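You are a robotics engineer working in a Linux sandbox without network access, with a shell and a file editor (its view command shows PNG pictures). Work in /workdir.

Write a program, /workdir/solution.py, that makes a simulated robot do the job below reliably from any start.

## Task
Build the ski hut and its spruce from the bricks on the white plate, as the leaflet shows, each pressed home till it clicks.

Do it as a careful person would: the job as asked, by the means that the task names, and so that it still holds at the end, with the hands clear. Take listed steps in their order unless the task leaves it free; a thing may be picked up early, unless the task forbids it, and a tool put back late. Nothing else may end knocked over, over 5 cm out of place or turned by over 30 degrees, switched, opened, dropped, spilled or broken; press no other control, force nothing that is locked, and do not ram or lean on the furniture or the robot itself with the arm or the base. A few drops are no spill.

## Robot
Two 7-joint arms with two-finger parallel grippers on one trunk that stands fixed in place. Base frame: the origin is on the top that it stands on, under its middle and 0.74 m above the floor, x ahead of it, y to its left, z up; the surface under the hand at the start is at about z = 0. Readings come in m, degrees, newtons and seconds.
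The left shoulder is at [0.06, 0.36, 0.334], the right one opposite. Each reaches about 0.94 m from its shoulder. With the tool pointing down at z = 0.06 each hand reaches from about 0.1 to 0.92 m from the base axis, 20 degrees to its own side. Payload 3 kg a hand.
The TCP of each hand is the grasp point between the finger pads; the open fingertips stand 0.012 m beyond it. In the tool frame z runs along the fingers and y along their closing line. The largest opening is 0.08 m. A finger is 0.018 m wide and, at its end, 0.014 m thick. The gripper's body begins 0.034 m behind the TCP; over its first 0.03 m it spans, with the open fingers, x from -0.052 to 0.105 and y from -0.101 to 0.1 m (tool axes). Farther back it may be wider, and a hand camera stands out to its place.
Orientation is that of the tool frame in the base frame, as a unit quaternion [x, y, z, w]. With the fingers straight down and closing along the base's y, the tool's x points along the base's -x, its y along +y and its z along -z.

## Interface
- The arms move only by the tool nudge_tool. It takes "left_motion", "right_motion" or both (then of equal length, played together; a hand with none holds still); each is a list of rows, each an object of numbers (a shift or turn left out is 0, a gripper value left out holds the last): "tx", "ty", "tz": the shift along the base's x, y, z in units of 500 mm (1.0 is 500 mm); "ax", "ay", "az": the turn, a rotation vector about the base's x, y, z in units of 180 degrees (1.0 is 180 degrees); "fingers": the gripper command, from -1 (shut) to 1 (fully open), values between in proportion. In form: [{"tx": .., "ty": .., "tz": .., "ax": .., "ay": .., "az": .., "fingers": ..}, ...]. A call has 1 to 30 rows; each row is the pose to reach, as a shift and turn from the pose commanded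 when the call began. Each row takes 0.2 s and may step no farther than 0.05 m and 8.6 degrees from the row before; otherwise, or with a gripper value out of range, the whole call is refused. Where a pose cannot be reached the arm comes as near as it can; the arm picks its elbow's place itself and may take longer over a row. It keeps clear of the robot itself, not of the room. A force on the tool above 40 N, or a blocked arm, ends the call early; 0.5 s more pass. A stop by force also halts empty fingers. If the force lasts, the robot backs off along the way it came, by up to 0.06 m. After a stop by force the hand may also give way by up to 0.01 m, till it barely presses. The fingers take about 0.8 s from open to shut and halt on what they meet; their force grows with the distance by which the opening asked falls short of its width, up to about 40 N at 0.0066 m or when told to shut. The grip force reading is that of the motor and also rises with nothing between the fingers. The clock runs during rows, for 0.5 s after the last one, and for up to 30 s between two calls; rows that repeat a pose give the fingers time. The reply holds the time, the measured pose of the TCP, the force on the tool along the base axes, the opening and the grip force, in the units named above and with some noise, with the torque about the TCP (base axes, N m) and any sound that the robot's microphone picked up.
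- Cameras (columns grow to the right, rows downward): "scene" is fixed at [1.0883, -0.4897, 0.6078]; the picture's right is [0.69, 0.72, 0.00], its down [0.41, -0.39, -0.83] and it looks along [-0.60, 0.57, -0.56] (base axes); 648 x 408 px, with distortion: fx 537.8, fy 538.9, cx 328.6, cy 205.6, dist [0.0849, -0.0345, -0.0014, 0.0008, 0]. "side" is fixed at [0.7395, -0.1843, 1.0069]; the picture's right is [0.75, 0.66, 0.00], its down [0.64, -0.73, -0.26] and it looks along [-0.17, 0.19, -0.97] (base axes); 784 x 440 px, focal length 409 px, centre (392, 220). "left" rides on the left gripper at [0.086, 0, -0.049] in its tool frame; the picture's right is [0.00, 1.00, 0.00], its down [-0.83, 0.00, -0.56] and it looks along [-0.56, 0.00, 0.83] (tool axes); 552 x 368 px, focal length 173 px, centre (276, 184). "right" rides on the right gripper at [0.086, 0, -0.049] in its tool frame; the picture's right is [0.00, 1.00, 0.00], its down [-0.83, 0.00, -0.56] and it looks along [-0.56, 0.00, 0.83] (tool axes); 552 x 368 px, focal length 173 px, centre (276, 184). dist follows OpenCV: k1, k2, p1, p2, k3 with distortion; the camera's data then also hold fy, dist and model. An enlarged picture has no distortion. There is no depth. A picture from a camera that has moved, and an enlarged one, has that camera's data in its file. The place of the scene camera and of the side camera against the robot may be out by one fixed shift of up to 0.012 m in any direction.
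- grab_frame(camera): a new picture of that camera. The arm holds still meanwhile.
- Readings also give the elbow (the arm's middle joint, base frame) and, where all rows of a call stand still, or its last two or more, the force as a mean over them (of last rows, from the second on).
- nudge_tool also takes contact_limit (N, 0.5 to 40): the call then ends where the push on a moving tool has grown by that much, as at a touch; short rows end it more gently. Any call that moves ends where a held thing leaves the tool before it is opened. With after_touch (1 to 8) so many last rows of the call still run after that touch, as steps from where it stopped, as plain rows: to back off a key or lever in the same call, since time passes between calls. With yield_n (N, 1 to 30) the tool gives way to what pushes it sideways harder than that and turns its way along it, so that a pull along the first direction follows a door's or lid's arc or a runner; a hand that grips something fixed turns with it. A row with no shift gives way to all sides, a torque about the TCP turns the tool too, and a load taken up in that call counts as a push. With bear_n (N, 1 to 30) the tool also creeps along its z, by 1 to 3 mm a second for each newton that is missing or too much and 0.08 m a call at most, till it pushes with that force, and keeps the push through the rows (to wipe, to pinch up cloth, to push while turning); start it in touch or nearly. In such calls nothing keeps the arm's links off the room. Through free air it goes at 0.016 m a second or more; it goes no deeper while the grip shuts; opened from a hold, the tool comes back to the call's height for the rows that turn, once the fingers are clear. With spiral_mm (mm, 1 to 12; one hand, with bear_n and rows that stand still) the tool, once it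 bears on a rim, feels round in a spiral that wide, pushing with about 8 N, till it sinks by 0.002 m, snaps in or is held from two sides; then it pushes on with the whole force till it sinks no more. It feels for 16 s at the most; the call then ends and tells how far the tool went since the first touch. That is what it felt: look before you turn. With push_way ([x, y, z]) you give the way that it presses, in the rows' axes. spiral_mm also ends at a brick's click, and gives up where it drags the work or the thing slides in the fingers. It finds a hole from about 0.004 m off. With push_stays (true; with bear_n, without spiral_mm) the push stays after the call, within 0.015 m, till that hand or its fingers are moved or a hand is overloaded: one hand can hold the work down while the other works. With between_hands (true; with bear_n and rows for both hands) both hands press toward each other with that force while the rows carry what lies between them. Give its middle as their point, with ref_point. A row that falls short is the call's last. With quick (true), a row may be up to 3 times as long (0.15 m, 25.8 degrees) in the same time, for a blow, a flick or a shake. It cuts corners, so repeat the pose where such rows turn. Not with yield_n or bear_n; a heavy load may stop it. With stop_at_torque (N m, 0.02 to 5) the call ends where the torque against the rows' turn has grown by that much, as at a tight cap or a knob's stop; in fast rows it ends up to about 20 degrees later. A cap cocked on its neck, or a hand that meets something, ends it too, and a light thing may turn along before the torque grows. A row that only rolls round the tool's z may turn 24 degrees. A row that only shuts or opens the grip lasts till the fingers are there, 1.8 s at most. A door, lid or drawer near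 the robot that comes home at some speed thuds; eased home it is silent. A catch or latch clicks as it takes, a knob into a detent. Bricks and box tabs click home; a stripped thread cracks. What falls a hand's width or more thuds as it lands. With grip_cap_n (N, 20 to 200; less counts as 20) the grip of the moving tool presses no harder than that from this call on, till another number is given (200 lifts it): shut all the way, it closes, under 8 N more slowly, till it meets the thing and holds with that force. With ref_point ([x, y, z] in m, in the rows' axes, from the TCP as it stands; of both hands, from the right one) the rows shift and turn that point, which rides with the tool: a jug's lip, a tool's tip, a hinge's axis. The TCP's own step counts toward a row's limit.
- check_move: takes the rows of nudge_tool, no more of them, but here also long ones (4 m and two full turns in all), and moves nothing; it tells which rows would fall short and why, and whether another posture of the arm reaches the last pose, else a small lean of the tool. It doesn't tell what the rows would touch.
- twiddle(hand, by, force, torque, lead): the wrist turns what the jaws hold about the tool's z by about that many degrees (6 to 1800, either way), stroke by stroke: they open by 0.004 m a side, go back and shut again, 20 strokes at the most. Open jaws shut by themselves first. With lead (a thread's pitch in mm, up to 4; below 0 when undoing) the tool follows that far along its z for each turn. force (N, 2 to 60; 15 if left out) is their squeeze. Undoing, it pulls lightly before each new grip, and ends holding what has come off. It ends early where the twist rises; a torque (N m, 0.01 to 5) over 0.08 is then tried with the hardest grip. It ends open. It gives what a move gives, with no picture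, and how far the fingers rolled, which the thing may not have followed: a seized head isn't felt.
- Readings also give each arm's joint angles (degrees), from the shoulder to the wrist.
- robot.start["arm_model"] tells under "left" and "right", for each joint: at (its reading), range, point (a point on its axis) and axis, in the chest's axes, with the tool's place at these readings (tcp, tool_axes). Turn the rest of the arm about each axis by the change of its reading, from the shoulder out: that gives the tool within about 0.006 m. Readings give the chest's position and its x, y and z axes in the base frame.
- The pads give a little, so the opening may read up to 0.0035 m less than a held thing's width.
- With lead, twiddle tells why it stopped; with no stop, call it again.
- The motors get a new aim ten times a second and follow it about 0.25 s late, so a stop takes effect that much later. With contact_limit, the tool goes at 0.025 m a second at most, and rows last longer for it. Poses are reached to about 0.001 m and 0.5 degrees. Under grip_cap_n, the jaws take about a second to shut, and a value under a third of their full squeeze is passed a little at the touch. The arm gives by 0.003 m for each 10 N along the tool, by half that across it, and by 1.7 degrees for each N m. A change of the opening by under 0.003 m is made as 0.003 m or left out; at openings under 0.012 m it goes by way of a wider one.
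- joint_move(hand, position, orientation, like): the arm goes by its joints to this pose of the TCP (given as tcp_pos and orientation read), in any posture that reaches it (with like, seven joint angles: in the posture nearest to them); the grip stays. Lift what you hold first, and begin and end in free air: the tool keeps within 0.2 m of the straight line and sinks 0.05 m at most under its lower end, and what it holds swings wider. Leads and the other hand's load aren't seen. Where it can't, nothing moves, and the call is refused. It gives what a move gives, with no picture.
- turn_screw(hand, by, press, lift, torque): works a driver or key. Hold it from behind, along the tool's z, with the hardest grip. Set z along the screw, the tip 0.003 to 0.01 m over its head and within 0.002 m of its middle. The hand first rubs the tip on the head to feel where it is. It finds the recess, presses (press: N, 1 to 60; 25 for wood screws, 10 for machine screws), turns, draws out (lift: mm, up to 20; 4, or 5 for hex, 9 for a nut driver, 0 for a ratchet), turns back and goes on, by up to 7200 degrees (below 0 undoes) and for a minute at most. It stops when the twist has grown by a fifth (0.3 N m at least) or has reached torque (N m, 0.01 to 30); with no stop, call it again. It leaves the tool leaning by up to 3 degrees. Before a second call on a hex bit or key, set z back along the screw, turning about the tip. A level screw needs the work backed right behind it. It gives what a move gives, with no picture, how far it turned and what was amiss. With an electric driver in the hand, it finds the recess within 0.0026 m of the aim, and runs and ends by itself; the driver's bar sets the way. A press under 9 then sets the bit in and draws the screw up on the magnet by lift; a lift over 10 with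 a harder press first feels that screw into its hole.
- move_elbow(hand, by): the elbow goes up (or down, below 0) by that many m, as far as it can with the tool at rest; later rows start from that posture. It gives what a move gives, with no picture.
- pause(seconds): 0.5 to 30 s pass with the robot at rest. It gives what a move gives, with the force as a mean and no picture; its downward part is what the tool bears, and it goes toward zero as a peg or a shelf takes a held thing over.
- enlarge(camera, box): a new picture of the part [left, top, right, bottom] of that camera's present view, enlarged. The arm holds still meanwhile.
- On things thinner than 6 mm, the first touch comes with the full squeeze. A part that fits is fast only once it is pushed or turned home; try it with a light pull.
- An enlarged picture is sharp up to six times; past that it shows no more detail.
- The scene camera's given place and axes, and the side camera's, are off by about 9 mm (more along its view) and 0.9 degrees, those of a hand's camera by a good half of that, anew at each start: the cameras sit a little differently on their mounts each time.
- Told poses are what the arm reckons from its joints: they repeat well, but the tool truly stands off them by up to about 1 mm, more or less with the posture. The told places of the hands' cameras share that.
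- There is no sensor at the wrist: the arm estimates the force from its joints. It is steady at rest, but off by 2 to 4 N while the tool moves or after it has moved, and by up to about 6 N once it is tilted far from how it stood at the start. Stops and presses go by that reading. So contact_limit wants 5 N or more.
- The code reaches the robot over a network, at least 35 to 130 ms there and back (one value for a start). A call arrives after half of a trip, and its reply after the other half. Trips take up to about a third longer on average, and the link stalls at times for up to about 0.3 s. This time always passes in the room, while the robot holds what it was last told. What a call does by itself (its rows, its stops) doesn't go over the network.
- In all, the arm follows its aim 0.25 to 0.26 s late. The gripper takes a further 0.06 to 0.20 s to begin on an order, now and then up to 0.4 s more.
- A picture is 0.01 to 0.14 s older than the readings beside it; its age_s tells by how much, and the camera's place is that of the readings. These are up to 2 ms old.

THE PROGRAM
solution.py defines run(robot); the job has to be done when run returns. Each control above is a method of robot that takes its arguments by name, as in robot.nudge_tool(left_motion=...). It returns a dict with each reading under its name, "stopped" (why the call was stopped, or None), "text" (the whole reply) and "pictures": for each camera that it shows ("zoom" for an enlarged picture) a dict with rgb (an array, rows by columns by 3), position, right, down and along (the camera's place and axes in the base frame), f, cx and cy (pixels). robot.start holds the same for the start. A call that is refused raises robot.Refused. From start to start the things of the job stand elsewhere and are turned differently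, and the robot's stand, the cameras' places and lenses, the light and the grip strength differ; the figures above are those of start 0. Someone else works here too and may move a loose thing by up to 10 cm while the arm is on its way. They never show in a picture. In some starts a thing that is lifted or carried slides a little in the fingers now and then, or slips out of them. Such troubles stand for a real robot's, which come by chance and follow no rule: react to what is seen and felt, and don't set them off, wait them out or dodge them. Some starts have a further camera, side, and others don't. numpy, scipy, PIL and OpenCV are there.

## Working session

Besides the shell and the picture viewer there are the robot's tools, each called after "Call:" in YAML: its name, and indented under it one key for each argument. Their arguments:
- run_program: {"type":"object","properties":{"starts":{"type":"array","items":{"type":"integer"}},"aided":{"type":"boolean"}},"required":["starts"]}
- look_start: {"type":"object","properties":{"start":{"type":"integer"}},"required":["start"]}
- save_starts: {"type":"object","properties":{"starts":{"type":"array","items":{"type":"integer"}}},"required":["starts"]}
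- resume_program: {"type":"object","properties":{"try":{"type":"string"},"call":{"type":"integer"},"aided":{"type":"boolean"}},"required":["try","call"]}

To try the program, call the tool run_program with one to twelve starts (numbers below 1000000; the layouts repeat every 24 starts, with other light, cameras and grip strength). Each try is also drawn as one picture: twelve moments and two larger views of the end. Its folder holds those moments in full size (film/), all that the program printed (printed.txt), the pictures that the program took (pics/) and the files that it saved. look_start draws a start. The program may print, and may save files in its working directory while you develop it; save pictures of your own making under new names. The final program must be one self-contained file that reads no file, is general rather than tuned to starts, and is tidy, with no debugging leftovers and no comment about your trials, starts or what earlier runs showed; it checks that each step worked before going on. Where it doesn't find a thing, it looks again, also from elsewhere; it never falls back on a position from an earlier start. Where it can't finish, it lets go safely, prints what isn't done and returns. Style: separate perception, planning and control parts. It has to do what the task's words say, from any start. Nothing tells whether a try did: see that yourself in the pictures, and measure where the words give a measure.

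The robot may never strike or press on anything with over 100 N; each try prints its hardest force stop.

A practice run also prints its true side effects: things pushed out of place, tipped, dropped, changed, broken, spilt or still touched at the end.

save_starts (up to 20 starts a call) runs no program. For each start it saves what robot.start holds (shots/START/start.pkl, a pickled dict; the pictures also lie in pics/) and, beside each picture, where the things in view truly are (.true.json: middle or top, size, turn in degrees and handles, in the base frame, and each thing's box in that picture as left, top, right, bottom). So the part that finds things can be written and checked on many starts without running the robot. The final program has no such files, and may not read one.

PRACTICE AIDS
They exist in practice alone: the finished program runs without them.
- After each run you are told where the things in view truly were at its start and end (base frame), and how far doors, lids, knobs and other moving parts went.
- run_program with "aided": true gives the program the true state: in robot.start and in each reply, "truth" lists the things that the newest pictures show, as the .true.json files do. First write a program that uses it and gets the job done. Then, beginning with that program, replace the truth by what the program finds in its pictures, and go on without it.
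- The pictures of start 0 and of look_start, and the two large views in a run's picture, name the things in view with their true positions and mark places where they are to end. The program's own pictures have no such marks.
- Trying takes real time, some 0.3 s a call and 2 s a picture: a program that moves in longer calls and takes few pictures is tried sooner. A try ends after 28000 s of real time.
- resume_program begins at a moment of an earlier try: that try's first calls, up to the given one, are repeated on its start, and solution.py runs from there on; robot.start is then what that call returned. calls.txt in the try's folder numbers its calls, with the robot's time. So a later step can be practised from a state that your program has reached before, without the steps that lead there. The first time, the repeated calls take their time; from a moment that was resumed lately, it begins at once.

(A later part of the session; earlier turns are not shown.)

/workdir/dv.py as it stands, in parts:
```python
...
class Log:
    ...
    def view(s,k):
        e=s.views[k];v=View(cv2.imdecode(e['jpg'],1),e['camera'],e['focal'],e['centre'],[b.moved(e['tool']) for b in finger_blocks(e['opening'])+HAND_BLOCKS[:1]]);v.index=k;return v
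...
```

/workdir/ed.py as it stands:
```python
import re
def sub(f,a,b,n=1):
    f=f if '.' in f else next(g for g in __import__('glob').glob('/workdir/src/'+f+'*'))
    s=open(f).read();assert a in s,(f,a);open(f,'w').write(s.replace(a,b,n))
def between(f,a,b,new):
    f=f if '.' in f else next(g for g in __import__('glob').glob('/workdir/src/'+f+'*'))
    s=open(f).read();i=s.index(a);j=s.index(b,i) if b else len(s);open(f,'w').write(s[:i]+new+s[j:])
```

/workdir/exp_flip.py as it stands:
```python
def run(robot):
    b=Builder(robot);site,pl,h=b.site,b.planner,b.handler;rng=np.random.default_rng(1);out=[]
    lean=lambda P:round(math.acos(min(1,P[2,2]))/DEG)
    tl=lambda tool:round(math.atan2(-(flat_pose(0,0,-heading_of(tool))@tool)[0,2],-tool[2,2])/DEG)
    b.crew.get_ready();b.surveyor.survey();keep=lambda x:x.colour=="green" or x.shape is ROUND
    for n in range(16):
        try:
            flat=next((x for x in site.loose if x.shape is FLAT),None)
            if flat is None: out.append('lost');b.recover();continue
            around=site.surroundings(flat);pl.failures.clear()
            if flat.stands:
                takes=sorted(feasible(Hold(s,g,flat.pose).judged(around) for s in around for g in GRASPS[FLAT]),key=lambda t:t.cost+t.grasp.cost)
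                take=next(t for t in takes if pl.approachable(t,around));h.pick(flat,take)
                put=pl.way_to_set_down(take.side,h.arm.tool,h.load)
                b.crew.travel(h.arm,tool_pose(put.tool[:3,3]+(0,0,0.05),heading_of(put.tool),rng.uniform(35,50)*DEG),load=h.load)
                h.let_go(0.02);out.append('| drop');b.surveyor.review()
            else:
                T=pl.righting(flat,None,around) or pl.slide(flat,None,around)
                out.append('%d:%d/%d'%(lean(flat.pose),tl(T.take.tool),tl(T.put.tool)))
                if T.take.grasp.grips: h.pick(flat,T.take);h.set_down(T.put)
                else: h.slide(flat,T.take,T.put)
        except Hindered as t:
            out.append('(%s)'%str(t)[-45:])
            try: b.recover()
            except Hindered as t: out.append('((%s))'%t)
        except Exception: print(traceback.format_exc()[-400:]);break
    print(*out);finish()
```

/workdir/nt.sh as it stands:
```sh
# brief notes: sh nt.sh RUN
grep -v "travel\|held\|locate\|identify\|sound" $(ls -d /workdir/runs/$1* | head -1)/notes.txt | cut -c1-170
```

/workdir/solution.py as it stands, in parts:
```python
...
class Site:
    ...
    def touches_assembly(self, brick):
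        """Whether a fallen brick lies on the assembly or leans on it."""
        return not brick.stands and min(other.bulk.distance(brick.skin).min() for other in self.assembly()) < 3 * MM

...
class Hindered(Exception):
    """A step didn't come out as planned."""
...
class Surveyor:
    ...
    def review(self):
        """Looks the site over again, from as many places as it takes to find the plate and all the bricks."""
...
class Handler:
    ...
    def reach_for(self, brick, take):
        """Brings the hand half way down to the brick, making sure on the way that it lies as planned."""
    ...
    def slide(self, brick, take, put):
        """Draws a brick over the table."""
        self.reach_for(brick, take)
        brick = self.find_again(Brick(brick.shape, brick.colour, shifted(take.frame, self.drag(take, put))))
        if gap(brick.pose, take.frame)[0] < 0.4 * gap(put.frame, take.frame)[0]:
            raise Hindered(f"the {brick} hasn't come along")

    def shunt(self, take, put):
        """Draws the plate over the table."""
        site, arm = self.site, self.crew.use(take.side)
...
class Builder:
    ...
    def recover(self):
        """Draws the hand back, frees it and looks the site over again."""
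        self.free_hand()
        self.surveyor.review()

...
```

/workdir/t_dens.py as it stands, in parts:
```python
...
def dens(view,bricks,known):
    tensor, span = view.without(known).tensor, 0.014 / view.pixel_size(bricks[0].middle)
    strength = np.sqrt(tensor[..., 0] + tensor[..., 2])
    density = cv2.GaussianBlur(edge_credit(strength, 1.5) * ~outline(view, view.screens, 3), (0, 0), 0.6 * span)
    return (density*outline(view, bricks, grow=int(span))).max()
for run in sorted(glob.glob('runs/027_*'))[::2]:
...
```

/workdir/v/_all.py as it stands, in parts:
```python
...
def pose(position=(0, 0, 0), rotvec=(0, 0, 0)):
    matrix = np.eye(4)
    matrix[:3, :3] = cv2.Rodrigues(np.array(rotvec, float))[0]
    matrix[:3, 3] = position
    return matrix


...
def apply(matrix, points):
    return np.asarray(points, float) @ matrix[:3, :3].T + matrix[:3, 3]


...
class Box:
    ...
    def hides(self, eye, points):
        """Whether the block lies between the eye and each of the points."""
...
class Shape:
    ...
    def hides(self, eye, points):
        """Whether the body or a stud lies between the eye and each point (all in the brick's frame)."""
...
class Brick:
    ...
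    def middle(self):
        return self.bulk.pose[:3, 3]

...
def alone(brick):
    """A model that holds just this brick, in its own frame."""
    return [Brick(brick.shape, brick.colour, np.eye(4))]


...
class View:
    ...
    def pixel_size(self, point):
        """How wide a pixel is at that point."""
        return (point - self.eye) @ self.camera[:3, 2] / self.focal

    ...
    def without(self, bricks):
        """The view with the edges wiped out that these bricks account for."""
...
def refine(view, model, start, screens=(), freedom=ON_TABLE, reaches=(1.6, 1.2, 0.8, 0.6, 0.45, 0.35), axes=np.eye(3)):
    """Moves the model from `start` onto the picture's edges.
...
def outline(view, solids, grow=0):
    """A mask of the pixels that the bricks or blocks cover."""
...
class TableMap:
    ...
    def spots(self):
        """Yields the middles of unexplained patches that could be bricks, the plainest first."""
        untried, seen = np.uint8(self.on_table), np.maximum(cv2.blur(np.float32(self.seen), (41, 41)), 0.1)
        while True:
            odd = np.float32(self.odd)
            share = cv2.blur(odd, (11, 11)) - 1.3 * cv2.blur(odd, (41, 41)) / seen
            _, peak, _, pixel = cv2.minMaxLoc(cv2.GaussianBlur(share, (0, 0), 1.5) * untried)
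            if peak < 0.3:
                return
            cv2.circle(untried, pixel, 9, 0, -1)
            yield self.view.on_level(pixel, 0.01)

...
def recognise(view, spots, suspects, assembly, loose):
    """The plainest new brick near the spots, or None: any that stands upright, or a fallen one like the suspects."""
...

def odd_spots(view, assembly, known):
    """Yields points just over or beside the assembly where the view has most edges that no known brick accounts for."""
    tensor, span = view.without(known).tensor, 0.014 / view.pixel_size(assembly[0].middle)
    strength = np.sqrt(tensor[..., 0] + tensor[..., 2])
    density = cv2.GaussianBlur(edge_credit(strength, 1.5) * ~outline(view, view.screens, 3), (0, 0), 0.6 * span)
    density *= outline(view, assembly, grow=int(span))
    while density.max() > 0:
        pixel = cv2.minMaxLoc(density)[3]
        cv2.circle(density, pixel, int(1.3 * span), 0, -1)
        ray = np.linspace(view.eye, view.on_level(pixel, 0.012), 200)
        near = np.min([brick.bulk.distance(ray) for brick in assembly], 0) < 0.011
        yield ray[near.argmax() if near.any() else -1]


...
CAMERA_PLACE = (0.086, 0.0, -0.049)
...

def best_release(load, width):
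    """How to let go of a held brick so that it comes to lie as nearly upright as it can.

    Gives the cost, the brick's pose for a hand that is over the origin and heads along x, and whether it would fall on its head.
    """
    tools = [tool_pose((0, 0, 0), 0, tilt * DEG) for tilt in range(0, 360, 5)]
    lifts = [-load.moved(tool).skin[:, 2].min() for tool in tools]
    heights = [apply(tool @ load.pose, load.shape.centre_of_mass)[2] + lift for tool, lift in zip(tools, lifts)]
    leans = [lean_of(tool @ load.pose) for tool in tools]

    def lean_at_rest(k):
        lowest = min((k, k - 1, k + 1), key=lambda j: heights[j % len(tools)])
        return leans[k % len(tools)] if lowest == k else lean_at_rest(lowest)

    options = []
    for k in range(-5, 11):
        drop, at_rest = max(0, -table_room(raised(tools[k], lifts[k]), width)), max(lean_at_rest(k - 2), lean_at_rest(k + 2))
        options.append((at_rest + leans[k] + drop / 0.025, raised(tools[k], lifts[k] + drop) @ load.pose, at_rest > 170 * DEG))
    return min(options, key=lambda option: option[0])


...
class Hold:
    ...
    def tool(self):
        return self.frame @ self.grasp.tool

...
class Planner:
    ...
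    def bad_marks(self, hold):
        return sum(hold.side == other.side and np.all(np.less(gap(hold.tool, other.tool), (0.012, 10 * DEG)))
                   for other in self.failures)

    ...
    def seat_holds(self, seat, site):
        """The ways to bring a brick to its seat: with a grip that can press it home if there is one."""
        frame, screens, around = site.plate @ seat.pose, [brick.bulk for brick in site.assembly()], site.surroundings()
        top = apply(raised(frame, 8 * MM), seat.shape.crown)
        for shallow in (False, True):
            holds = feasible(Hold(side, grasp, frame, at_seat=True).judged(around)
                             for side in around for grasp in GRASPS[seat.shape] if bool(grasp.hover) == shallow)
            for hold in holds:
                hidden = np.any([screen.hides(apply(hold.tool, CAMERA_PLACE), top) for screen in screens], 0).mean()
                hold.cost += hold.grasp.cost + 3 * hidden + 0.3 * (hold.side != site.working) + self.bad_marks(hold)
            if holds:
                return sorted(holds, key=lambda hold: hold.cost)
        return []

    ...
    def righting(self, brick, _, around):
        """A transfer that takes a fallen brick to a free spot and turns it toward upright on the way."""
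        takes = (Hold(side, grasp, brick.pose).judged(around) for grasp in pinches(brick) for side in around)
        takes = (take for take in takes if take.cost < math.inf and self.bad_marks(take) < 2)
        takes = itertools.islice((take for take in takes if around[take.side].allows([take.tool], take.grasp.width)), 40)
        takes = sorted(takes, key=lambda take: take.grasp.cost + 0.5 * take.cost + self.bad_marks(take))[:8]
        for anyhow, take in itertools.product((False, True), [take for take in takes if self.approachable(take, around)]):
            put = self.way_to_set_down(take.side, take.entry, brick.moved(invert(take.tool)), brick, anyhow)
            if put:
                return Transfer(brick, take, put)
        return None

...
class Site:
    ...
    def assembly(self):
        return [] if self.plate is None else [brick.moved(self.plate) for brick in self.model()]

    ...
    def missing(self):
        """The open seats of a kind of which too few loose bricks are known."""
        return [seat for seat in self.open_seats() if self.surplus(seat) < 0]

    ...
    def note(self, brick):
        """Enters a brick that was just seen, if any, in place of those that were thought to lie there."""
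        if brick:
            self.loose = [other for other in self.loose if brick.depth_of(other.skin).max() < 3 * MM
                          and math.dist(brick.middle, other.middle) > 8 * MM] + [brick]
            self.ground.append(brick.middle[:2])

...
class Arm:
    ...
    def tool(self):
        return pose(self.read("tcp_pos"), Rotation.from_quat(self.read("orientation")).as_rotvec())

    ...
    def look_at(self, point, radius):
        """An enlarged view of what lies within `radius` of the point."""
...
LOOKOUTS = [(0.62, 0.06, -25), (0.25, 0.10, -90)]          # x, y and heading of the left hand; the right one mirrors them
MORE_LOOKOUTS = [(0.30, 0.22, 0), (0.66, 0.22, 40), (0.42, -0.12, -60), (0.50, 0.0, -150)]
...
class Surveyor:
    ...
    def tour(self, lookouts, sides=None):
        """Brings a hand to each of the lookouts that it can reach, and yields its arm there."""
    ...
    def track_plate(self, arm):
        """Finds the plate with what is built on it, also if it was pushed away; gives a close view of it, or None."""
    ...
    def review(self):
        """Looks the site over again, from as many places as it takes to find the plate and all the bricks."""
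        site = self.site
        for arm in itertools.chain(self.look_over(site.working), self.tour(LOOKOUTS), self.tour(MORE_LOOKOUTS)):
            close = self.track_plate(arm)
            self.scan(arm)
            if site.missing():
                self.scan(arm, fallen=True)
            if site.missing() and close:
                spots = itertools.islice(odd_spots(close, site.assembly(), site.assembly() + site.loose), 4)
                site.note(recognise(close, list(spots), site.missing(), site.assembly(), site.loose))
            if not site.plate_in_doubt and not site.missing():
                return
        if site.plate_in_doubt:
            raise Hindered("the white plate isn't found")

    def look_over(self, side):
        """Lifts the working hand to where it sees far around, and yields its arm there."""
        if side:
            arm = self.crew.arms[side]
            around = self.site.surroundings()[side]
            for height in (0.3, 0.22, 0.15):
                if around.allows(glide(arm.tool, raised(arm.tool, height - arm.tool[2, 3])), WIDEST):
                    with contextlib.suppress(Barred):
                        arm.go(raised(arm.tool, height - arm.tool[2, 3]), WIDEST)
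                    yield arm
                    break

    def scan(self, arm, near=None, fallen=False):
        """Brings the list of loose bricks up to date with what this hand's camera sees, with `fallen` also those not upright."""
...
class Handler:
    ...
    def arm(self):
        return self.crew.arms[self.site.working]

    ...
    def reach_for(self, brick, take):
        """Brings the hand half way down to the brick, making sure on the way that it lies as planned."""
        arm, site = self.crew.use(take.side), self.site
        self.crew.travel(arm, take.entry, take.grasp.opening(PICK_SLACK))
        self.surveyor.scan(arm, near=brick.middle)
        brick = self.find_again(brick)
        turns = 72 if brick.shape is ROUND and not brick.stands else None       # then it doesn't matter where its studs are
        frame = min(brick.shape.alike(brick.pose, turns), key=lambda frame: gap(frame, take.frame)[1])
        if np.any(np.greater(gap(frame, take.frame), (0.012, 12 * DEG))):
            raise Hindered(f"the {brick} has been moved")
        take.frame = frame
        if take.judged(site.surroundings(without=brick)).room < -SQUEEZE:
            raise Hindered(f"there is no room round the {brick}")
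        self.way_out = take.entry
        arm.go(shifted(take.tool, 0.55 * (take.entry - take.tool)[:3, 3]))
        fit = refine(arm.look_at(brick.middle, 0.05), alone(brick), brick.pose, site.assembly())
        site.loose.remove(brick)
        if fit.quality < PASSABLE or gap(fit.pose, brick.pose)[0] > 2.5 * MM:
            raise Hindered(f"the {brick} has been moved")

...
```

```bash
cd /workdir && grep -n "def hides" -A8 src/*.py | cut -c1-170 && python - <<'E'
from ed import *
between('h_','        for arm in itertools.chain(self.look_over(site.working)','            if not site.plate_in_doubt and not site.missing():','''        for count, arm in enumerate(itertools.chain(self.look_over(site.working), self.tour(LOOKOUTS), self.tour(MORE_LOOKOUTS))):
            close = self.track_plate(arm)
            self.scan(arm)
            if site.missing():
                self.scan(arm, fallen=True)
            if site.missing() and close:
                self.search_beside(site.assembly(), close, 4)
            for brick in site.loose if count > 2 else ():
                if site.missing() and math.dist(brick.middle[:2], arm.tool[:2, 3]) < 0.25:
                    self.search_beside([brick], arm.look_at(brick.middle, 0.065), 2)
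''')
sub('h_','''    def look_over(self, side):''','''    def search_beside(self, bricks, view, tries):
        """Looks in a close view for a missing brick that lies on these bricks or against them."""
        site = self.site
        spots = itertools.islice(odd_spots(view, bricks, site.assembly() + site.loose), tries)
        site.note(recognise(view, list(spots), site.missing(), site.assembly(), site.loose))

    def look_over(self, side):''')
between('c3_','def odd_spots','    density = cv2.GaussianBlur','''def odd_spots(view, bricks, known):
    """Yields points just over or beside the bricks where the view has most edges that no known brick accounts for."""
    tensor, span = view.without(known).tensor, 0.014 / view.pixel_size(bricks[0].middle)
    strength = np.sqrt(tensor[..., 0] + tensor[..., 2])
''')
sub('c3_','outline(view, assembly, grow=int(span))','outline(view, bricks, grow=int(span))')
sub('c3_','for brick in assembly], 0) < 0.011','for brick in bricks], 0) < 0.011')
sub('c3_','''        untried, seen = np.uint8(self.on_table), np.maximum(cv2.blur(np.float32(self.seen), (41, 41)), 0.1)
''','''        untried, seen = np.pad(np.uint8(self.on_table)[4:-4, 4:-4], 4), np.maximum(cv2.blur(np.float32(self.seen), (41, 41)), 0.1)
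''')
sub('e_','''        takes = sorted(takes, key=lambda take: take.grasp.cost + 0.5 * take.cost + self.bad_marks(take))[:8]
''','''        screens = [other.bulk for other in self.site.assembly() + self.site.loose if other is not brick]
        takes = sorted(takes, key=lambda take: take.grasp.cost + 0.5 * take.cost + self.bad_marks(take)
                       + 4 * hidden_share(brick.skin, take.entry, screens))[:8]
''')
sub('e_','''                hidden = np.any([screen.hides(apply(hold.tool, CAMERA_PLACE), top) for screen in screens], 0).mean()
''','''                hidden = hidden_share(top, hold.tool, screens)
''')
sub('e_','''def best_release(load, width):''','''def hidden_share(points, tool, screens):
    """How many of the points the blocks hide from the camera of a hand in this pose."""
    return np.any([screen.hides(apply(tool, CAMERA_PLACE), points) for screen in screens], 0).mean()


def best_release(load, width):''')
E
(python t_flip.py 0 > v/f0.txt 2>&1 & python t_flip.py 1; wait; cat v/f0.txt) | cut -c1-150
```

```text
src/a_head.py:110:    def hides(self, eye, points):
src/a_head.py-111-        """Whether the block lies between the eye and each of the points."""
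src/a_head.py-112-        start = (eye - self.pose[:3, 3]) @ self.pose[:3, :3]
src/a_head.py-113-        way = (points - eye) @ self.pose[:3, :3]
src/a_head.py-114-        way = np.where(np.abs(way) < 1e-12, 1e-12, way)
src/a_head.py-115-        a, b = (-self.half - start) / way, (self.half - start) / way
src/a_head.py-116-        enter, leave = np.minimum(a, b).max(-1), np.maximum(a, b).min(-1)
src/a_head.py-117-        return (enter < leave) & (enter < 1) & (leave > 0)
src/a_head.py-118-
--
src/b_parts.py:82:    def hides(self, eye, points):
src/b_parts.py-83-        """Whether the body or a stud lies between the eye and each point (all in the brick's frame)."""
src/b_parts.py-84-        way = points - eye
src/b_parts.py-85-        hidden = np.zeros(len(points), bool)
src/b_parts.py-86-        near = np.flatnonzero(self.bulk.hides(eye, points))
src/b_parts.py-87-        way = way[near]
src/b_parts.py-88-        rate = way @ self.normals.T
src/b_parts.py-89-        rate = np.where(np.abs(rate) < 1e-12, 1e-12, rate)
src/b_parts.py-90-        cut = (self.offsets - SKIN - self.normals @ eye) / rate
--
src/c1_view.py:163:def hides(screen, eye, points):
src/c1_view.py-164-    if isinstance(screen, Box):
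src/c1_view.py-165-        return screen.hides(eye, points)
src/c1_view.py-166-    inward = invert(screen.pose)
src/c1_view.py-167-    return screen.shape.hides(apply(inward, eye), apply(inward, points))
src/c1_view.py-168-
src/c1_view.py-169-
src/c1_view.py-170-def nearest_edges(view, pixels, normals, reach):
src/c1_view.py-171-    """For each pixel, the offset along its normal to the likeliest edge, and that edge's credit."""
49 [ 0.6  -0.12] | 180->118 drop 0 -12/50 green 2x2 -0 t1 | 123->83 drop 0 20/-20  76 t4 
51 [ 0.45 -0.12] | 180->118 drop 0 -12/50 brown round -0 t1 | 123->61 drop 2 -12/50  77 t2 
53 [0.09 0.18] | 180->120 drop -0 35/-25 green 2x2 0 t1 | 125->50 drop 0 50/-25  91 t2 
55 [ 0.08 -0.15] | 180->120 drop 0 35/-25 green 2x4 0 t2 | 125->65 drop 0 35/-25  75 t3 
57 [ 0.27 -0.18] | 180->118 drop 0 -12/50 green 2x4 -0 t1 | 123->63 drop -0 35/-25  76 t3 
59 [ 0.48 -0.06] | 180->118 drop 0 -12/50 green slope -0 t1 | 123->63 drop 0 35/-25  81 t3 
48 [ 0.63 -0.15] | 180->118 drop 0 -12/50 grey 2x2 -0 t1 | 123->63 drop 0 35/-25  67 t2 
50 [0.32 0.18] | 180->118 drop 0 -12/50 grey 2x2 -0 t1 | 123->48 drop 0 50/-25  98 t3 
52 [ 0.11 -0.12] | 180->118 drop 0 -12/50 green 2x2 -0 t2 | 123->78 drop 0 20/-25  80 t3 
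54 [ 0.06 -0.12] NO PINCH
56 [0.27 0.18] | 180->118 drop 0 -12/50 grey 2x2 -0 t1 | 123->63 drop 0 35/-25  89 t3 
58 [ 0.3  -0.24] | 180->118 drop -0 -12/50 green 2x4 -0 t1 | 123->63 drop 0 35/-25  78 t2 
```

```bash
cd /workdir && python - <<'E'
from ed import *
sub('i_','''        fit = refine(arm.look_at(brick.middle, 0.05), alone(brick), brick.pose, site.assembly())
        site.loose.remove(brick)
''','''        site.loose.remove(brick)
        fit = refine(arm.look_at(brick.middle, 0.05), alone(brick), brick.pose, site.assembly() + site.loose)
''')
E
for r in 027_start53 027_start56; do echo == $r; grep -v "travel\|identify\|sound" runs/$r/notes.txt | cut -c1-170 | grep -B17 -A16 "HINDERED the red slope isn't over"; done
```

```text
== 027_start53
 425.4 v107 locate white base plate 8 (441.74 77.88 -0.11 | -0.03 0.03 -177.53) q 0.71 (0.64 0.78)
 425.4 v107     off seat (-0.85 0.40 12.99 | 0.24 -0.25 -0.09)
 427.2 v108   held red slope (4.31 -0.26 23.12 | 179.97 1.13 0.16) q 0.89
 427.2 v108 locate white base plate 8 (442.22 78.14 -0.18 | -0.05 0.01 -177.56) q 0.77 (0.69 0.84)
 427.2 v108     off seat (-0.66 0.10 12.86 | -0.00 0.24 -0.09)
 428.9 v109   held red slope (4.64 -0.59 22.85 | 179.97 1.04 0.20) q 0.87
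 428.9 v109 locate white base plate 8 (442.25 78.11 -0.17 | -0.01 -0.02 -177.55) q 0.73 (0.68 0.79)
 428.9 v109     off seat (-0.33 -0.08 13.54 | 0.10 -0.02 0.21)
 430.4 v109 fingers 0.0357 0.0358 0.1 (484.90 95.10 80.90 | -179.86 1.14 2.87)
 431.2 v110 locate red slope 1 (486.21 95.80 46.89 | 0.29 -0.30 3.03) q 0.64 (0.74 0.54)
 431.2 v110 locate white base plate 8 (442.01 78.10 -0.49 | -0.00 -0.15 -177.49) q 0.74 (0.71 0.78)
 431.2 v110 rests red slope (-3.06 -0.26 2.59 | 0.29 -0.30 0.52)
 433.6 v110 fingers 0 0.0 22.4 (478.20 95.10 98.40 | 179.66 0.01 2.75)
 451.8 v110 press [ 4.1  0.7 -0.5] -0.8/6 -2.1/4 -2.2/7 -2.6/10 -2.8/12 -2.9/15 -3.1/18 -3.3/22 -3.6/26 -3.6/28 -3.6/31 -3.6/35 -3.9/38 -3.5/3
 453.9 v110 fingers 0.04 0.04 0.1 (478.60 95.10 108.80 | 179.99 -0.34 2.86)
 453.9 v111 locate red slope 1 (487.74 97.51 48.66 | -0.16 0.10 -2.38) q 0.26 (0.24 0.28)
 453.9 v111 locate white base plate 8 (448.14 78.40 -0.01 | -0.05 -0.05 -176.80) q 0.71 (0.63 0.78)
 453.9 v111 HINDERED the red slope isn't over its seat
 455.9 v113 locate white base plate 8 (447.58 78.90 0.26 | -0.05 -0.02 -176.78) q 0.61 (0.49 0.73)
 455.9 v117 recognise [[0.404, -0.42, 0.01]] None  cpu 3.3
 455.9 v117 recognise [[0.483, 0.105, 0.059], [0.487, 0.091, 0.073], [0.492, 0.116, 0.059], [0.446, 0.065, 0.078]] red slope (494.22 98.43 44.80 | 2.80 -1.18 2.31) lean 3
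 455.9 v117 STATE 9 call 508
 455.9 v117 PLAN resume red slope
 480.2 v118 locate red slope 1 (494.89 97.19 45.22 | -0.09 -2.20 3.14) q 0.86 (0.84 0.89)
 480.2 v118 locate white base plate 8 (448.10 78.49 -0.32 | 0.02 0.14 -176.64) q 0.77 (0.64 0.91)
 480.2 v118 rests red slope (-0.20 -0.07 0.74 | -0.09 -2.20 -0.22)
 482.7 v118 fingers 0 0.0 18.8 (485.20 96.80 96.20 | -179.66 -0.24 -176.68)
 494.8 v118 press None -0.8/7 -0.8/11 -0.9/14 -1.0/17 -1.0/19 -1.0/22 -1.1/26 -1.1/29 -1.1/32 -1.1/36 -1.1/37 -0.7/2
 496.9 v118 fingers 0.04 0.04 0.0 (486.20 96.10 107.30 | -179.88 0.11 -176.56)
 496.9 v119 locate red slope 1 (496.34 97.78 44.78 | -0.09 -1.73 3.31) q 0.84 (0.79 0.88)
 496.9 v119 locate white base plate 8 (449.49 79.01 -0.48 | -0.01 0.09 -176.62) q 0.76 (0.66 0.86)
 496.9 v119 rests red slope (-0.13 -0.03 0.46 | -0.09 -1.73 -0.07)
 498.8 v119 fingers 0 0.0 22.8 (487.80 97.20 95.80 | -179.88 0.11 -176.56)
 508.7 v119 !! nudge_tool None ['heard: click']
== 027_start56
 425.0 v110 hover 13.1
 427.5 v111   held red slope (4.61 -0.05 23.07 | -180.00 1.98 0.02) q 0.88
 427.5 v111 locate white base plate 8 (528.82 64.26 -0.19 | -0.03 -0.06 -4.03) q 0.74 (0.64 0.85)
 427.5 v111     off seat (2.95 -1.62 16.10 | 0.22 -1.63 -0.36)
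 427.5 v111 hover 13.1
 429.3 v112   held red slope (4.80 -0.02 22.76 | -179.99 2.50 0.01) q 0.93
 429.3 v112 locate white base plate 8 (528.83 64.37 0.08 | 0.04 -0.01 -4.15) q 0.76 (0.67 0.85)
 429.3 v112     off seat (-0.08 -0.45 13.61 | -0.06 -0.55 0.35)
 431.0 v113   held red slope (4.51 -0.00 22.88 | 180.00 2.31 -0.02) q 0.91
 431.0 v113 locate white base plate 8 (528.86 64.53 -0.22 | -0.04 -0.11 -4.12) q 0.77 (0.74 0.81)
 431.0 v113     off seat (0.68 -0.27 13.70 | -0.07 -0.36 -0.10)
 432.7 v114   held red slope (4.61 0.15 22.91 | -179.95 2.58 -0.07) q 0.91
 432.7 v114 locate white base plate 8 (528.81 64.92 -0.15 | -0.00 -0.03 -4.09) q 0.77 (0.70 0.84)
 432.7 v114     off seat (0.12 0.00 13.47 | 0.31 -0.16 0.15)
 434.4 v114 fingers 0.0359 0.0357 0.1 (508.30 50.30 81.20 | -179.98 2.64 -4.01)
 435.2 v115 locate red slope 1 (503.00 51.06 43.77 | 0.28 -0.08 1.79) q 0.41 (0.30 0.51)
 435.2 v115 locate white base plate 8 (528.74 66.78 0.10 | -0.06 0.00 -4.39) q 0.71 (0.67 0.75)
 435.2 v115 HINDERED the red slope isn't over its seat
 437.2 v117 locate white base plate 8 (529.56 66.79 1.25 | 0.02 -0.03 -4.41) q 0.50 (0.24 0.76)
 437.2 v122 recognise [[0.439, -0.428, 0.01]] None  cpu 3.4
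 437.2 v123 recognise [[0.256, -0.42, 0.01]] None  cpu 3.6
 437.2 v124 recognise [[0.206, -0.42, 0.01]] None  cpu 3.6
 437.2 v124 recognise [[0.492, 0.039, 0.059], [0.491, 0.056, 0.059], [0.522, 0.04, 0.059], [0.507, 0.034, 0.059]] red slope (509.50 52.41 51.45 | 4.45 -22.63 -1.19) lean 
 437.2 v124 STATE 9 call 481
 437.2 v124 STRAY red slope (509.50 52.41 51.45 | 4.45 -22.63 -1.19) take (495.97 55.09 86.31 | 180.00 0.00 -90.00) put (495.97 25.09 86.31 | 180.00 0.00 -90.00) (509.50 
 437.2 v124 PLAN red slope [0.51  0.052] right relay to [0.51 0.02] grasp (0.87 5.29 37.10 | 157.29 -3.99 -88.90)  SLIDE room 9 35 cpu 9.2
 476.2 v126 recognise [[0.505, 0.052, 0.062]] red slope (509.28 51.85 51.33 | 2.12 -22.68 0.29) lean 23 e 68 cpu 3.8
 482.1 v127 fingers 0.0 0.0 23.0 (495.80 56.20 119.20 | -179.94 -2.35 -89.19)
 485.9 v127 press None -1.8/7 -1.9/11
 489.7 v128 recognise [[0.504, 0.023, 0.062]] red slope (517.05 22.91 48.50 | 0.84 -0.27 0.48) lean 1 e 69 cpu 3.6
 489.7 v128 STATE 10 call 499
 489.7 v128 STRAY red slope (517.05 22.91 48.50 | 0.84 -0.27 0.48) take (512.69 22.67 62.96 | 179.16 0.00 -179.51) put (509.90 -150.10 14.53 | -180.00 0.00 -179.51) (514.
 489.7 v128 PLAN red slope [0.517 0.023] left relay to [ 0.51 -0.15] grasp (-4.29 0.00 14.48 | 180.00 -0.27 180.00)   room 2 163 cpu 4.8
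 507.6 v132 recognise [[0.517, 0.023, 0.06]] red slope (516.19 22.76 48.91 | 0.64 -0.58 0.78) lean 1 e 73 cpu 3.9
```

```bash
cd /workdir && for r in runs/027_* runs/026_*; do awk -v r=${r: -2} '/PLAN/{h=($0~/hover/);seat=$0;sub(/.*seat /,"",seat);sub(/ .*/,"",seat)} /off seat/{o=$0;sub(/.*off seat/,"",o)} /rests|isn.t over/&&h{x=$0;sub(/.*rests [a-z]* [a-z0-9]*/,"",x);print r,seat,o,x;h=0}' $r/notes.txt; done | sort -k2,2n -k1,1n | awk '{gsub(/[()|]/,"");printf "%s s%s  %5.1f %5.1f %4.1f r%4.1f %4.1f -> %5.1f %5.1f %4.1f r %4.1f %4.1f %4.1f\n",$1,$2,$3,$4,$5,$6,$7,$9,$10,$11,$12,$13,$14}'
```

```text
34 s1    0.1   0.4 13.7 r-0.3 -0.2 ->   0.4   0.1  3.2 r -0.1 -0.8  0.3
35 s1    0.1  -0.1 12.8 r 0.0  0.0 ->  -0.3   0.0  3.1 r  0.3  0.9  0.1
46 s1    0.3  -0.3 15.0 r-0.4 -0.2 ->   0.1   0.0  3.2 r  0.5  0.1  0.1
48 s1   -0.1  -0.2 11.7 r 0.1  0.0 ->  -0.0   0.4  3.2 r  0.8 -0.3  0.1
51 s1   -0.1  -0.4 10.1 r 0.1 -0.1 ->   0.5  -0.1  3.0 r  0.7 -1.2 -0.1
52 s1    0.1   0.1 13.2 r 0.2 -0.0 ->   0.4   0.1  3.0 r  0.2 -1.2  0.1
56 s1   -0.3  -0.8 14.1 r-0.1  0.2 ->   0.5  -1.1  3.8 r  4.2 -0.5 -1.4
58 s1    0.2  -0.1 13.7 r 0.0  0.0 ->   0.4   0.0  3.0 r  0.4 -0.5  0.1
59 s1    0.0   0.1 14.0 r 0.0 -0.1 ->  -0.4   0.1  3.1 r  0.2  1.4 -0.0
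25 s2   -0.2   0.2 15.1 r 0.1  0.9 ->  -0.1   0.1  3.5 r  0.1  0.2  0.1
26 s2   -0.3   0.2 13.2 r 0.2  0.2 ->  -0.3  -0.1  3.1 r  0.0  0.1  0.1
35 s2   -0.1  -0.0 14.1 r-0.3  0.4 ->   0.1   0.1  3.3 r -0.1  0.7  0.1
36 s2   -0.2   0.3 14.7 r 0.9  0.1 ->  -0.1   0.1  3.5 r -0.0  0.1 -0.1
40 s2    0.4  -0.2 12.8 r 0.1 -0.3 ->  -0.1   0.0  3.5 r  0.1  0.4  0.0
43 s2    0.0   0.4 13.5 r-0.1  0.4 ->  -0.1  -0.1  3.7 r -0.5  0.1 -0.0
46 s2    0.3  -0.2  8.1 r-0.1  0.0 ->   0.0  -0.0  3.5 r  0.1  0.5 -0.0
49 s2   -0.3   0.1 12.4 r-0.1  0.2 ->  -0.2   0.0  3.6 r  0.2 -0.1  0.0
50 s2    0.3  -0.0 13.0 r-0.0 -0.3 ->  -0.1   0.0  3.2 r  0.4  0.5  0.2
53 s2    0.1  -0.3 13.0 r-0.2  0.1 ->  -0.3   0.1  3.2 r  0.3  0.9 -0.1
54 s2   -0.1   0.2 14.4 r-0.1 -0.1 ->  -0.0   0.0  3.5 r  0.6  0.3  0.0
55 s2   -0.1   0.1 13.8 r 0.2  0.4 ->  -0.2   0.0  3.6 r -0.1  0.8 -0.0
57 s2    0.2   0.1 14.0 r-0.2  0.1 ->   0.1   0.3  3.6 r  0.2  1.1  0.2
59 s2   -0.1  -0.2 14.6 r 0.1 -0.1 ->   0.0   0.1  3.7 r  0.2  0.8  0.0
25 s7    0.0   0.1 13.7 r 0.3  0.1 ->   0.3  -0.0  3.2 r -0.6 -1.3  0.0
26 s7   -0.2  -0.2 12.9 r 0.2 -0.3 ->  -0.2  -0.1  3.4 r  0.1 -0.5  0.6
34 s7    0.0   0.1 13.9 r 0.2 -0.6 ->  -0.1  -0.3  3.7 r -0.3 -0.5 -0.2
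35 s7    0.2   0.2 14.4 r 0.1 -0.9 ->  -0.0  -0.0  3.4 r -0.3 -0.9 -0.0
36 s7    0.4   0.1 14.2 r 0.1 -0.2 ->   0.5  -0.2  3.6 r -0.3 -0.1 -0.3
40 s7   -0.4   0.0 14.1 r-0.0 -0.2 ->   0.3  -0.3  3.8 r  0.8 -3.0 -0.0
43 s7   -0.2   0.2 12.8 r 0.1  0.0 ->  -0.3   0.0  3.9 r -0.2 -0.4  0.3
46 s7   -0.3  -0.2 14.7 r 0.2 -0.1 ->   0.2  -0.2  3.3 r -0.0 -1.2 -0.5
48 s7    0.0   0.2 14.0 r 0.1  0.3 ->   0.1   1.4  4.3 r -0.4  0.0  1.0
49 s7   -0.0   0.2 14.3 r-0.1 -0.1 ->  -0.3   0.0  3.4 r -0.2 -0.3  0.2
50 s7   -0.1   0.0 14.2 r-0.4  0.5 ->  -0.2  -0.1  3.3 r -0.5 -0.3 -0.0
51 s7   -0.2  -0.3 14.0 r-0.1  0.1 ->  -0.1   1.8  4.2 r -0.8 -0.6  2.9
52 s7    0.2  -0.1 14.8 r 0.0 -0.3 ->   0.1  -0.2  3.4 r -0.1  0.2  0.4
53 s7   -0.3  -0.1 13.5 r 0.1 -0.0 ->  -3.1  -0.3  2.6 r  0.3 -0.3  0.5
54 s7    0.2  -0.2 14.1 r 0.2 -0.4 ->  -0.1  -0.0  3.5 r  0.1  0.4  0.2
55 s7    0.2  -0.3 13.2 r-0.1  0.3 ->   0.2  -0.3  3.2 r  0.3 -1.1 -0.7
56 s7   -0.2   0.2 13.6 r 0.1  0.6 ->  -0.3   2.4  4.2 r -0.3 -0.2 -0.1
57 s7    0.4   0.2 13.2 r 0.2  0.3 ->   0.5   0.6  4.2 r -0.0 -0.3 -1.1
58 s7    0.3  -0.3 14.8 r 0.1 -0.8 ->  -0.3  -0.1  3.3 r -0.0  0.5  0.4
59 s7    0.2   0.2 14.3 r-0.1 -1.0 ->   0.2  -0.1  3.0 r -0.3 -0.1 -0.1
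25 s8   -0.2   0.4 14.4 r 0.2  0.2 ->   0.1   0.1  3.2 r  0.4 -0.5  0.3
26 s8   -0.2   0.2 14.5 r-0.4  3.3 ->   0.1   0.0  3.5 r -0.1  0.2 -0.0
34 s8    0.4   0.3 14.1 r 0.3 -0.1 ->   0.0   0.3  3.4 r  0.3  0.3 -0.1
35 s8   -0.1   0.2 13.3 r 0.5 -0.3 ->   0.1   0.1  3.4 r  0.2  0.1 -0.5
36 s8    0.0  -0.0 14.4 r 0.1 -0.2 ->  -0.1   0.0  3.2 r  0.4 -0.8 -0.2
40 s8   -0.1   0.3 13.1 r 0.3  0.1 ->   0.4   0.0  3.5 r  0.3  0.3  0.1
43 s8   -0.3  -0.0 13.1 r 0.3  0.2 ->  -0.4   0.1  3.4 r  0.2 -0.2 -0.1
46 s8   -0.1   0.0 13.7 r 0.0 -0.3 ->   0.1   0.2  3.6 r  0.5  0.5  0.1
48 s8   -0.0  -0.3 13.7 r-0.1 -0.3 ->  -0.3  -0.1  3.1 r -0.0  0.3  0.8
49 s8    0.1   0.1 14.2 r 0.0  0.2 ->   0.1   0.1  3.7 r  0.4  0.6 -0.3
50 s8    0.1   0.2 13.5 r 0.4  0.5 ->   0.0   0.3  3.5 r  0.1  0.7  0.2
51 s8    0.2  -0.2 14.4 r-0.1  0.2 ->   0.2  -1.9  4.0 r  0.8  0.1 -0.5
52 s8    0.3  -0.3 13.6 r-0.1 -1.1 ->  -0.1   0.1  3.5 r  0.6  0.3 -0.4
53 s8    0.4   0.2 14.1 r-0.0 -0.3 ->  -0.2   0.0  3.0 r -0.1  0.2 -0.1
54 s8    0.0   0.1 14.0 r-0.0  2.0 ->  -0.1   0.0  3.4 r  0.1  0.1 -0.1
55 s8   -0.2   0.2 13.7 r 0.2 -0.1 ->  -0.1   0.1  3.7 r -0.1  0.7  0.1
56 s8    0.1   0.0 13.5 r 0.3 -0.2 -> 435.2   0.0  0.0 r  0.0  0.0  0.0
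57 s8   -0.1   0.1 14.0 r-0.3 -0.0 ->   0.1   0.1  3.2 r -0.0 -0.4  0.3
58 s8    0.1   0.1 13.4 r 0.1  1.0 ->  -0.0   0.2  3.4 r -0.0  0.6 -0.5
59 s8   -0.0   0.2 14.6 r-0.2  0.3 ->   0.0   0.1  3.5 r  0.4 -0.0  0.1
```

```bash
cd /workdir && grep -v "travel\|identify\|sound\|locate" runs/027_start56/notes.txt | cut -c1-200 | grep -B8 -A9 "HINDERED the left arm was stopped"; grep -v "travel\|identify\|sound\|locate" runs/027_start50/notes.txt | cut -c1-200 | grep -B3 -A2 "!! nudge_tool [^N]"; grep -c "" runs/027_start54/notes.txt; sh nt.sh 027_start54 | grep "PLAN\|HIND" | cut -c1-130
```

```text
 482.1 v127 fingers 0.0 0.0 23.0 (495.80 56.20 119.20 | -179.94 -2.35 -89.19)
 485.9 v127 press None -1.8/7 -1.9/11
 489.7 v128 recognise [[0.504, 0.023, 0.062]] red slope (517.05 22.91 48.50 | 0.84 -0.27 0.48) lean 1 e 69 cpu 3.6
 489.7 v128 STATE 10 call 499
 489.7 v128 STRAY red slope (517.05 22.91 48.50 | 0.84 -0.27 0.48) take (512.69 22.67 62.96 | 179.16 0.00 -179.51) put (509.90 -150.10 14.53 | -180.00 0.00 -179.51) (514.25 -150.06 0.07 | -0.00 -0.27 
 489.7 v128 PLAN red slope [0.517 0.023] left relay to [ 0.51 -0.15] grasp (-4.29 0.00 14.48 | 180.00 -0.27 180.00)   room 2 163 cpu 4.8
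 507.6 v132 recognise [[0.517, 0.023, 0.06]] red slope (516.19 22.76 48.91 | 0.64 -0.58 0.78) lean 1 e 73 cpu 3.9
 515.1 v133 !! nudge_tool stopped in row 1 (left hand): the force on the tool changed by as much as was asked; the commanded pose now lies on the row's line, as far along as the tool got []
 515.1 v133 HINDERED the left arm was stopped: stopped in row 1 (left hand): the force on the tool changed by as much as was asked; the commanded pose now lies on the row's line, as far along as the t
 518.5 v143 recognise [[0.764, -0.441, 0.01]] None  cpu 3.3
 518.5 v144 recognise [[0.777, -0.461, 0.01]] None  cpu 3.4
 518.5 v145 recognise [[0.792, -0.479, 0.01]] None  cpu 3.4
 518.5 v146 recognise [[0.869, -0.426, 0.01]] None  cpu 3.4
 518.5 v146 recognise [[0.509, 0.015, 0.058], [0.506, 0.029, 0.067], [0.535, 0.026, 0.058], [0.525, 0.014, 0.058]] red slope (515.53 22.75 49.57 | 1.00 0.30 0.86) lean 1 e 72 cpu 14.4
 518.5 v146 STATE 11 call 531
 518.5 v146 PLAN resume red slope
 558.7 v147 rests red slope (-1.21 -1.04 4.21 | -0.01 -0.84 3.95)
 561.1 v147 fingers 0 0.0 23.8 (507.70 23.00 99.90 | -179.88 -0.11 -2.64)
 491.4 v119 fingers 0.04 0.04 0.1 (468.60 -0.30 110.10 | -179.77 -0.10 174.50)
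 491.4 v120 rests red slope (-0.39 -0.13 0.96 | -0.07 -1.18 0.42)
 494.0 v120 fingers 0 0.0 17.3 (467.90 -1.00 96.70 | -179.77 -0.10 174.50)
 509.5 v120 !! nudge_tool stopped in row 2 (left hand): the force on the tool passed its limit at 42 N (the readings are from after the stop); the commanded pose is now the measured one ['heard: click
 509.5 v120 press [-1.3 -0.2 -0.4] -1.8/5 -2.0/7 -2.0/9 -2.1/13 -2.1/18 -2.4/22 -2.5/27 -2.5/32 -2.5/35 -2.4/3
 511.7 v120 fingers 0.04 0.04 0.0 (467.50 -0.80 107.20 | 179.78 -0.13 174.50)
669
 397.8 v129 PLAN brown 2x4 [ 0.501 -0.171] left seat 0 grasp (-0.00 0.00 19.60 | 180.00 0.00 180.00)   room 23 3 cpu 3.1
 438.9 v136 PLAN brown 2x2 [0.501 0.183] left seat 1 grasp (-0.00 -0.00 19.60 | -180.00 0.00 -90.00)   room 18 3 cpu 2.9
 468.6 v143 PLAN yellow 2x2 [0.353 0.192] right seat 2 grasp (0.00 -0.00 22.70 | 180.00 0.00 -0.00) hover  room 27 0 cpu 2.7
 519.3 v153 PLAN brown 2x4 [0.424 0.285] right seat 3 grasp (0.00 -0.00 19.60 | 180.00 0.00 -0.00)   room 33 3 cpu 3.0
 558.9 v162 PLAN brown 2x4 [ 0.508 -0.084] right seat 4 grasp (-0.00 -0.00 19.60 | -180.00 0.00 -90.00)   room 29 6 cpu 2.6
 606.6 v172 PLAN red slope [0.203 0.186] right seat 5 grasp (-4.50 0.00 19.60 | 180.00 0.00 180.00)   room 30 3 cpu 2.2
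 641.7 v179 PLAN red slope [0.385 0.506] left seat 6 grasp (-4.50 0.00 19.60 | 180.00 0.00 180.00)   room 10 3 cpu 2.0
 688.8 v186 PLAN red slope [0.257 0.567] left relay to [0.42 0.24] grasp (-1.57 0.00 22.22 | 180.00 -24.00 180.00)   room 70 16 cp
 726.6 v190 PLAN red slope [0.42 0.24] left seat 7 grasp (-4.50 -0.00 22.70 | 180.00 0.00 -0.00) hover  room 23 0 cpu 2.1
 773.2 v198 PLAN red slope [0.515 0.266] left relay to [0.43 0.24] grasp (-8.00 0.00 38.30 | 180.00 0.00 74.52)  SLIDE room 34 0 c
 791.8 v201 HINDERED the left arm was stopped: stopped in row 3 (left hand): the force on the tool passed its limit at 40 N (the r
 794.5 v202 HINDERED the red slope hasn't come along
 797.3 v204 PLAN red slope [0.511 0.264] right relay to [0.42 0.24] grasp (-8.00 0.00 38.30 | 180.00 0.00 74.25)  SLIDE room 38 0 
 828.0 v208 PLAN red slope [0.43 0.24] left relay to [0.42 0.24] grasp (-4.50 -0.00 19.60 | 180.00 0.00 -0.00)   room 26 20 cpu 1.
 866.2 v212 PLAN red slope [0.419 0.24 ] right seat 8 grasp (-4.50 -0.00 22.70 | 180.00 0.00 -0.00) hover  room 21 0 cpu 1.7
 925.6 v223 PLAN grey 2x2 [ 0.241 -0.102] left seat 10 grasp (0.00 0.00 19.60 | 180.00 0.00 90.00)   room 80 6 cpu 2.0
 972.3 v232 PLAN white flat 2x2 [ 0.281 -0.202] left seat 9 grasp (-0.00 -0.00 13.50 | -180.00 0.00 -90.00)   room 53 2 cpu 1.6
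1012.0 v239 PLAN brown round [0.223 0.034] left seat 11 grasp (1.30 0.75 21.21 | 180.00 12.00 30.00)   room 27 3 cpu 1.9
1058.4 v248 PLAN green 2x4 [0.408 0.427] left seat 12 grasp (-0.00 -2.93 22.22 | 180.00 -24.00 90.00)   room 19 20 cpu 1.1
1112.1 v258 PLAN green slope [0.454 0.354] left seat 14 grasp (-4.50 0.00 19.60 | 180.00 0.00 180.00)   room 38 6 cpu 0.6
1152.2 v265 PLAN green slope [0.322 0.467] left relay to [0.43 0.44] grasp (-7.62 1.29 41.24 | -180.00 -42.00 -106.61)  SLIDE room
1177.4 v269 PLAN green slope [0.422 0.444] left seat 13 grasp (-4.50 0.00 19.60 | 180.00 0.00 180.00)   room 137 3 cpu 0.3
1216.6 v276 PLAN green 2x2 [0.327 0.275] right seat 15 grasp (-0.00 -0.00 19.60 | -180.00 0.00 -90.00)   room 20 6 cpu 0.3
```

```bash
cd /workdir && python - <<'E'
from ed import *
sub('i_','''        """Draws a brick over the table."""
        self.reach_for(brick, take)
''','''        """Draws a brick over the table, or off the assembly, which may then come along."""
        self.reach_for(brick, take)
        self.site.plate_in_doubt |= self.site.touches_assembly(brick)
''')
sub('i_','''            raise Hindered(f"the {brick} hasn't come along")
''','''            raise Hindered(f"the {brick} hasn't come along")
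        if self.site.plate_in_doubt:
            self.surveyor.review()
''')
sub('exp_flip.py',"if flat is None: out.append('lost');b.recover();continue","if flat is None: out.append('LOST');break\n            if n in (4,9) and 100<lean(flat.pose)<140: site.loose.remove(flat);out.append('forgot');b.surveyor.review();continue")
E
cat src/*.py dev_log.py exp_flip.py > solution.py; python -c "import solution"
```

```text
(no output)
```

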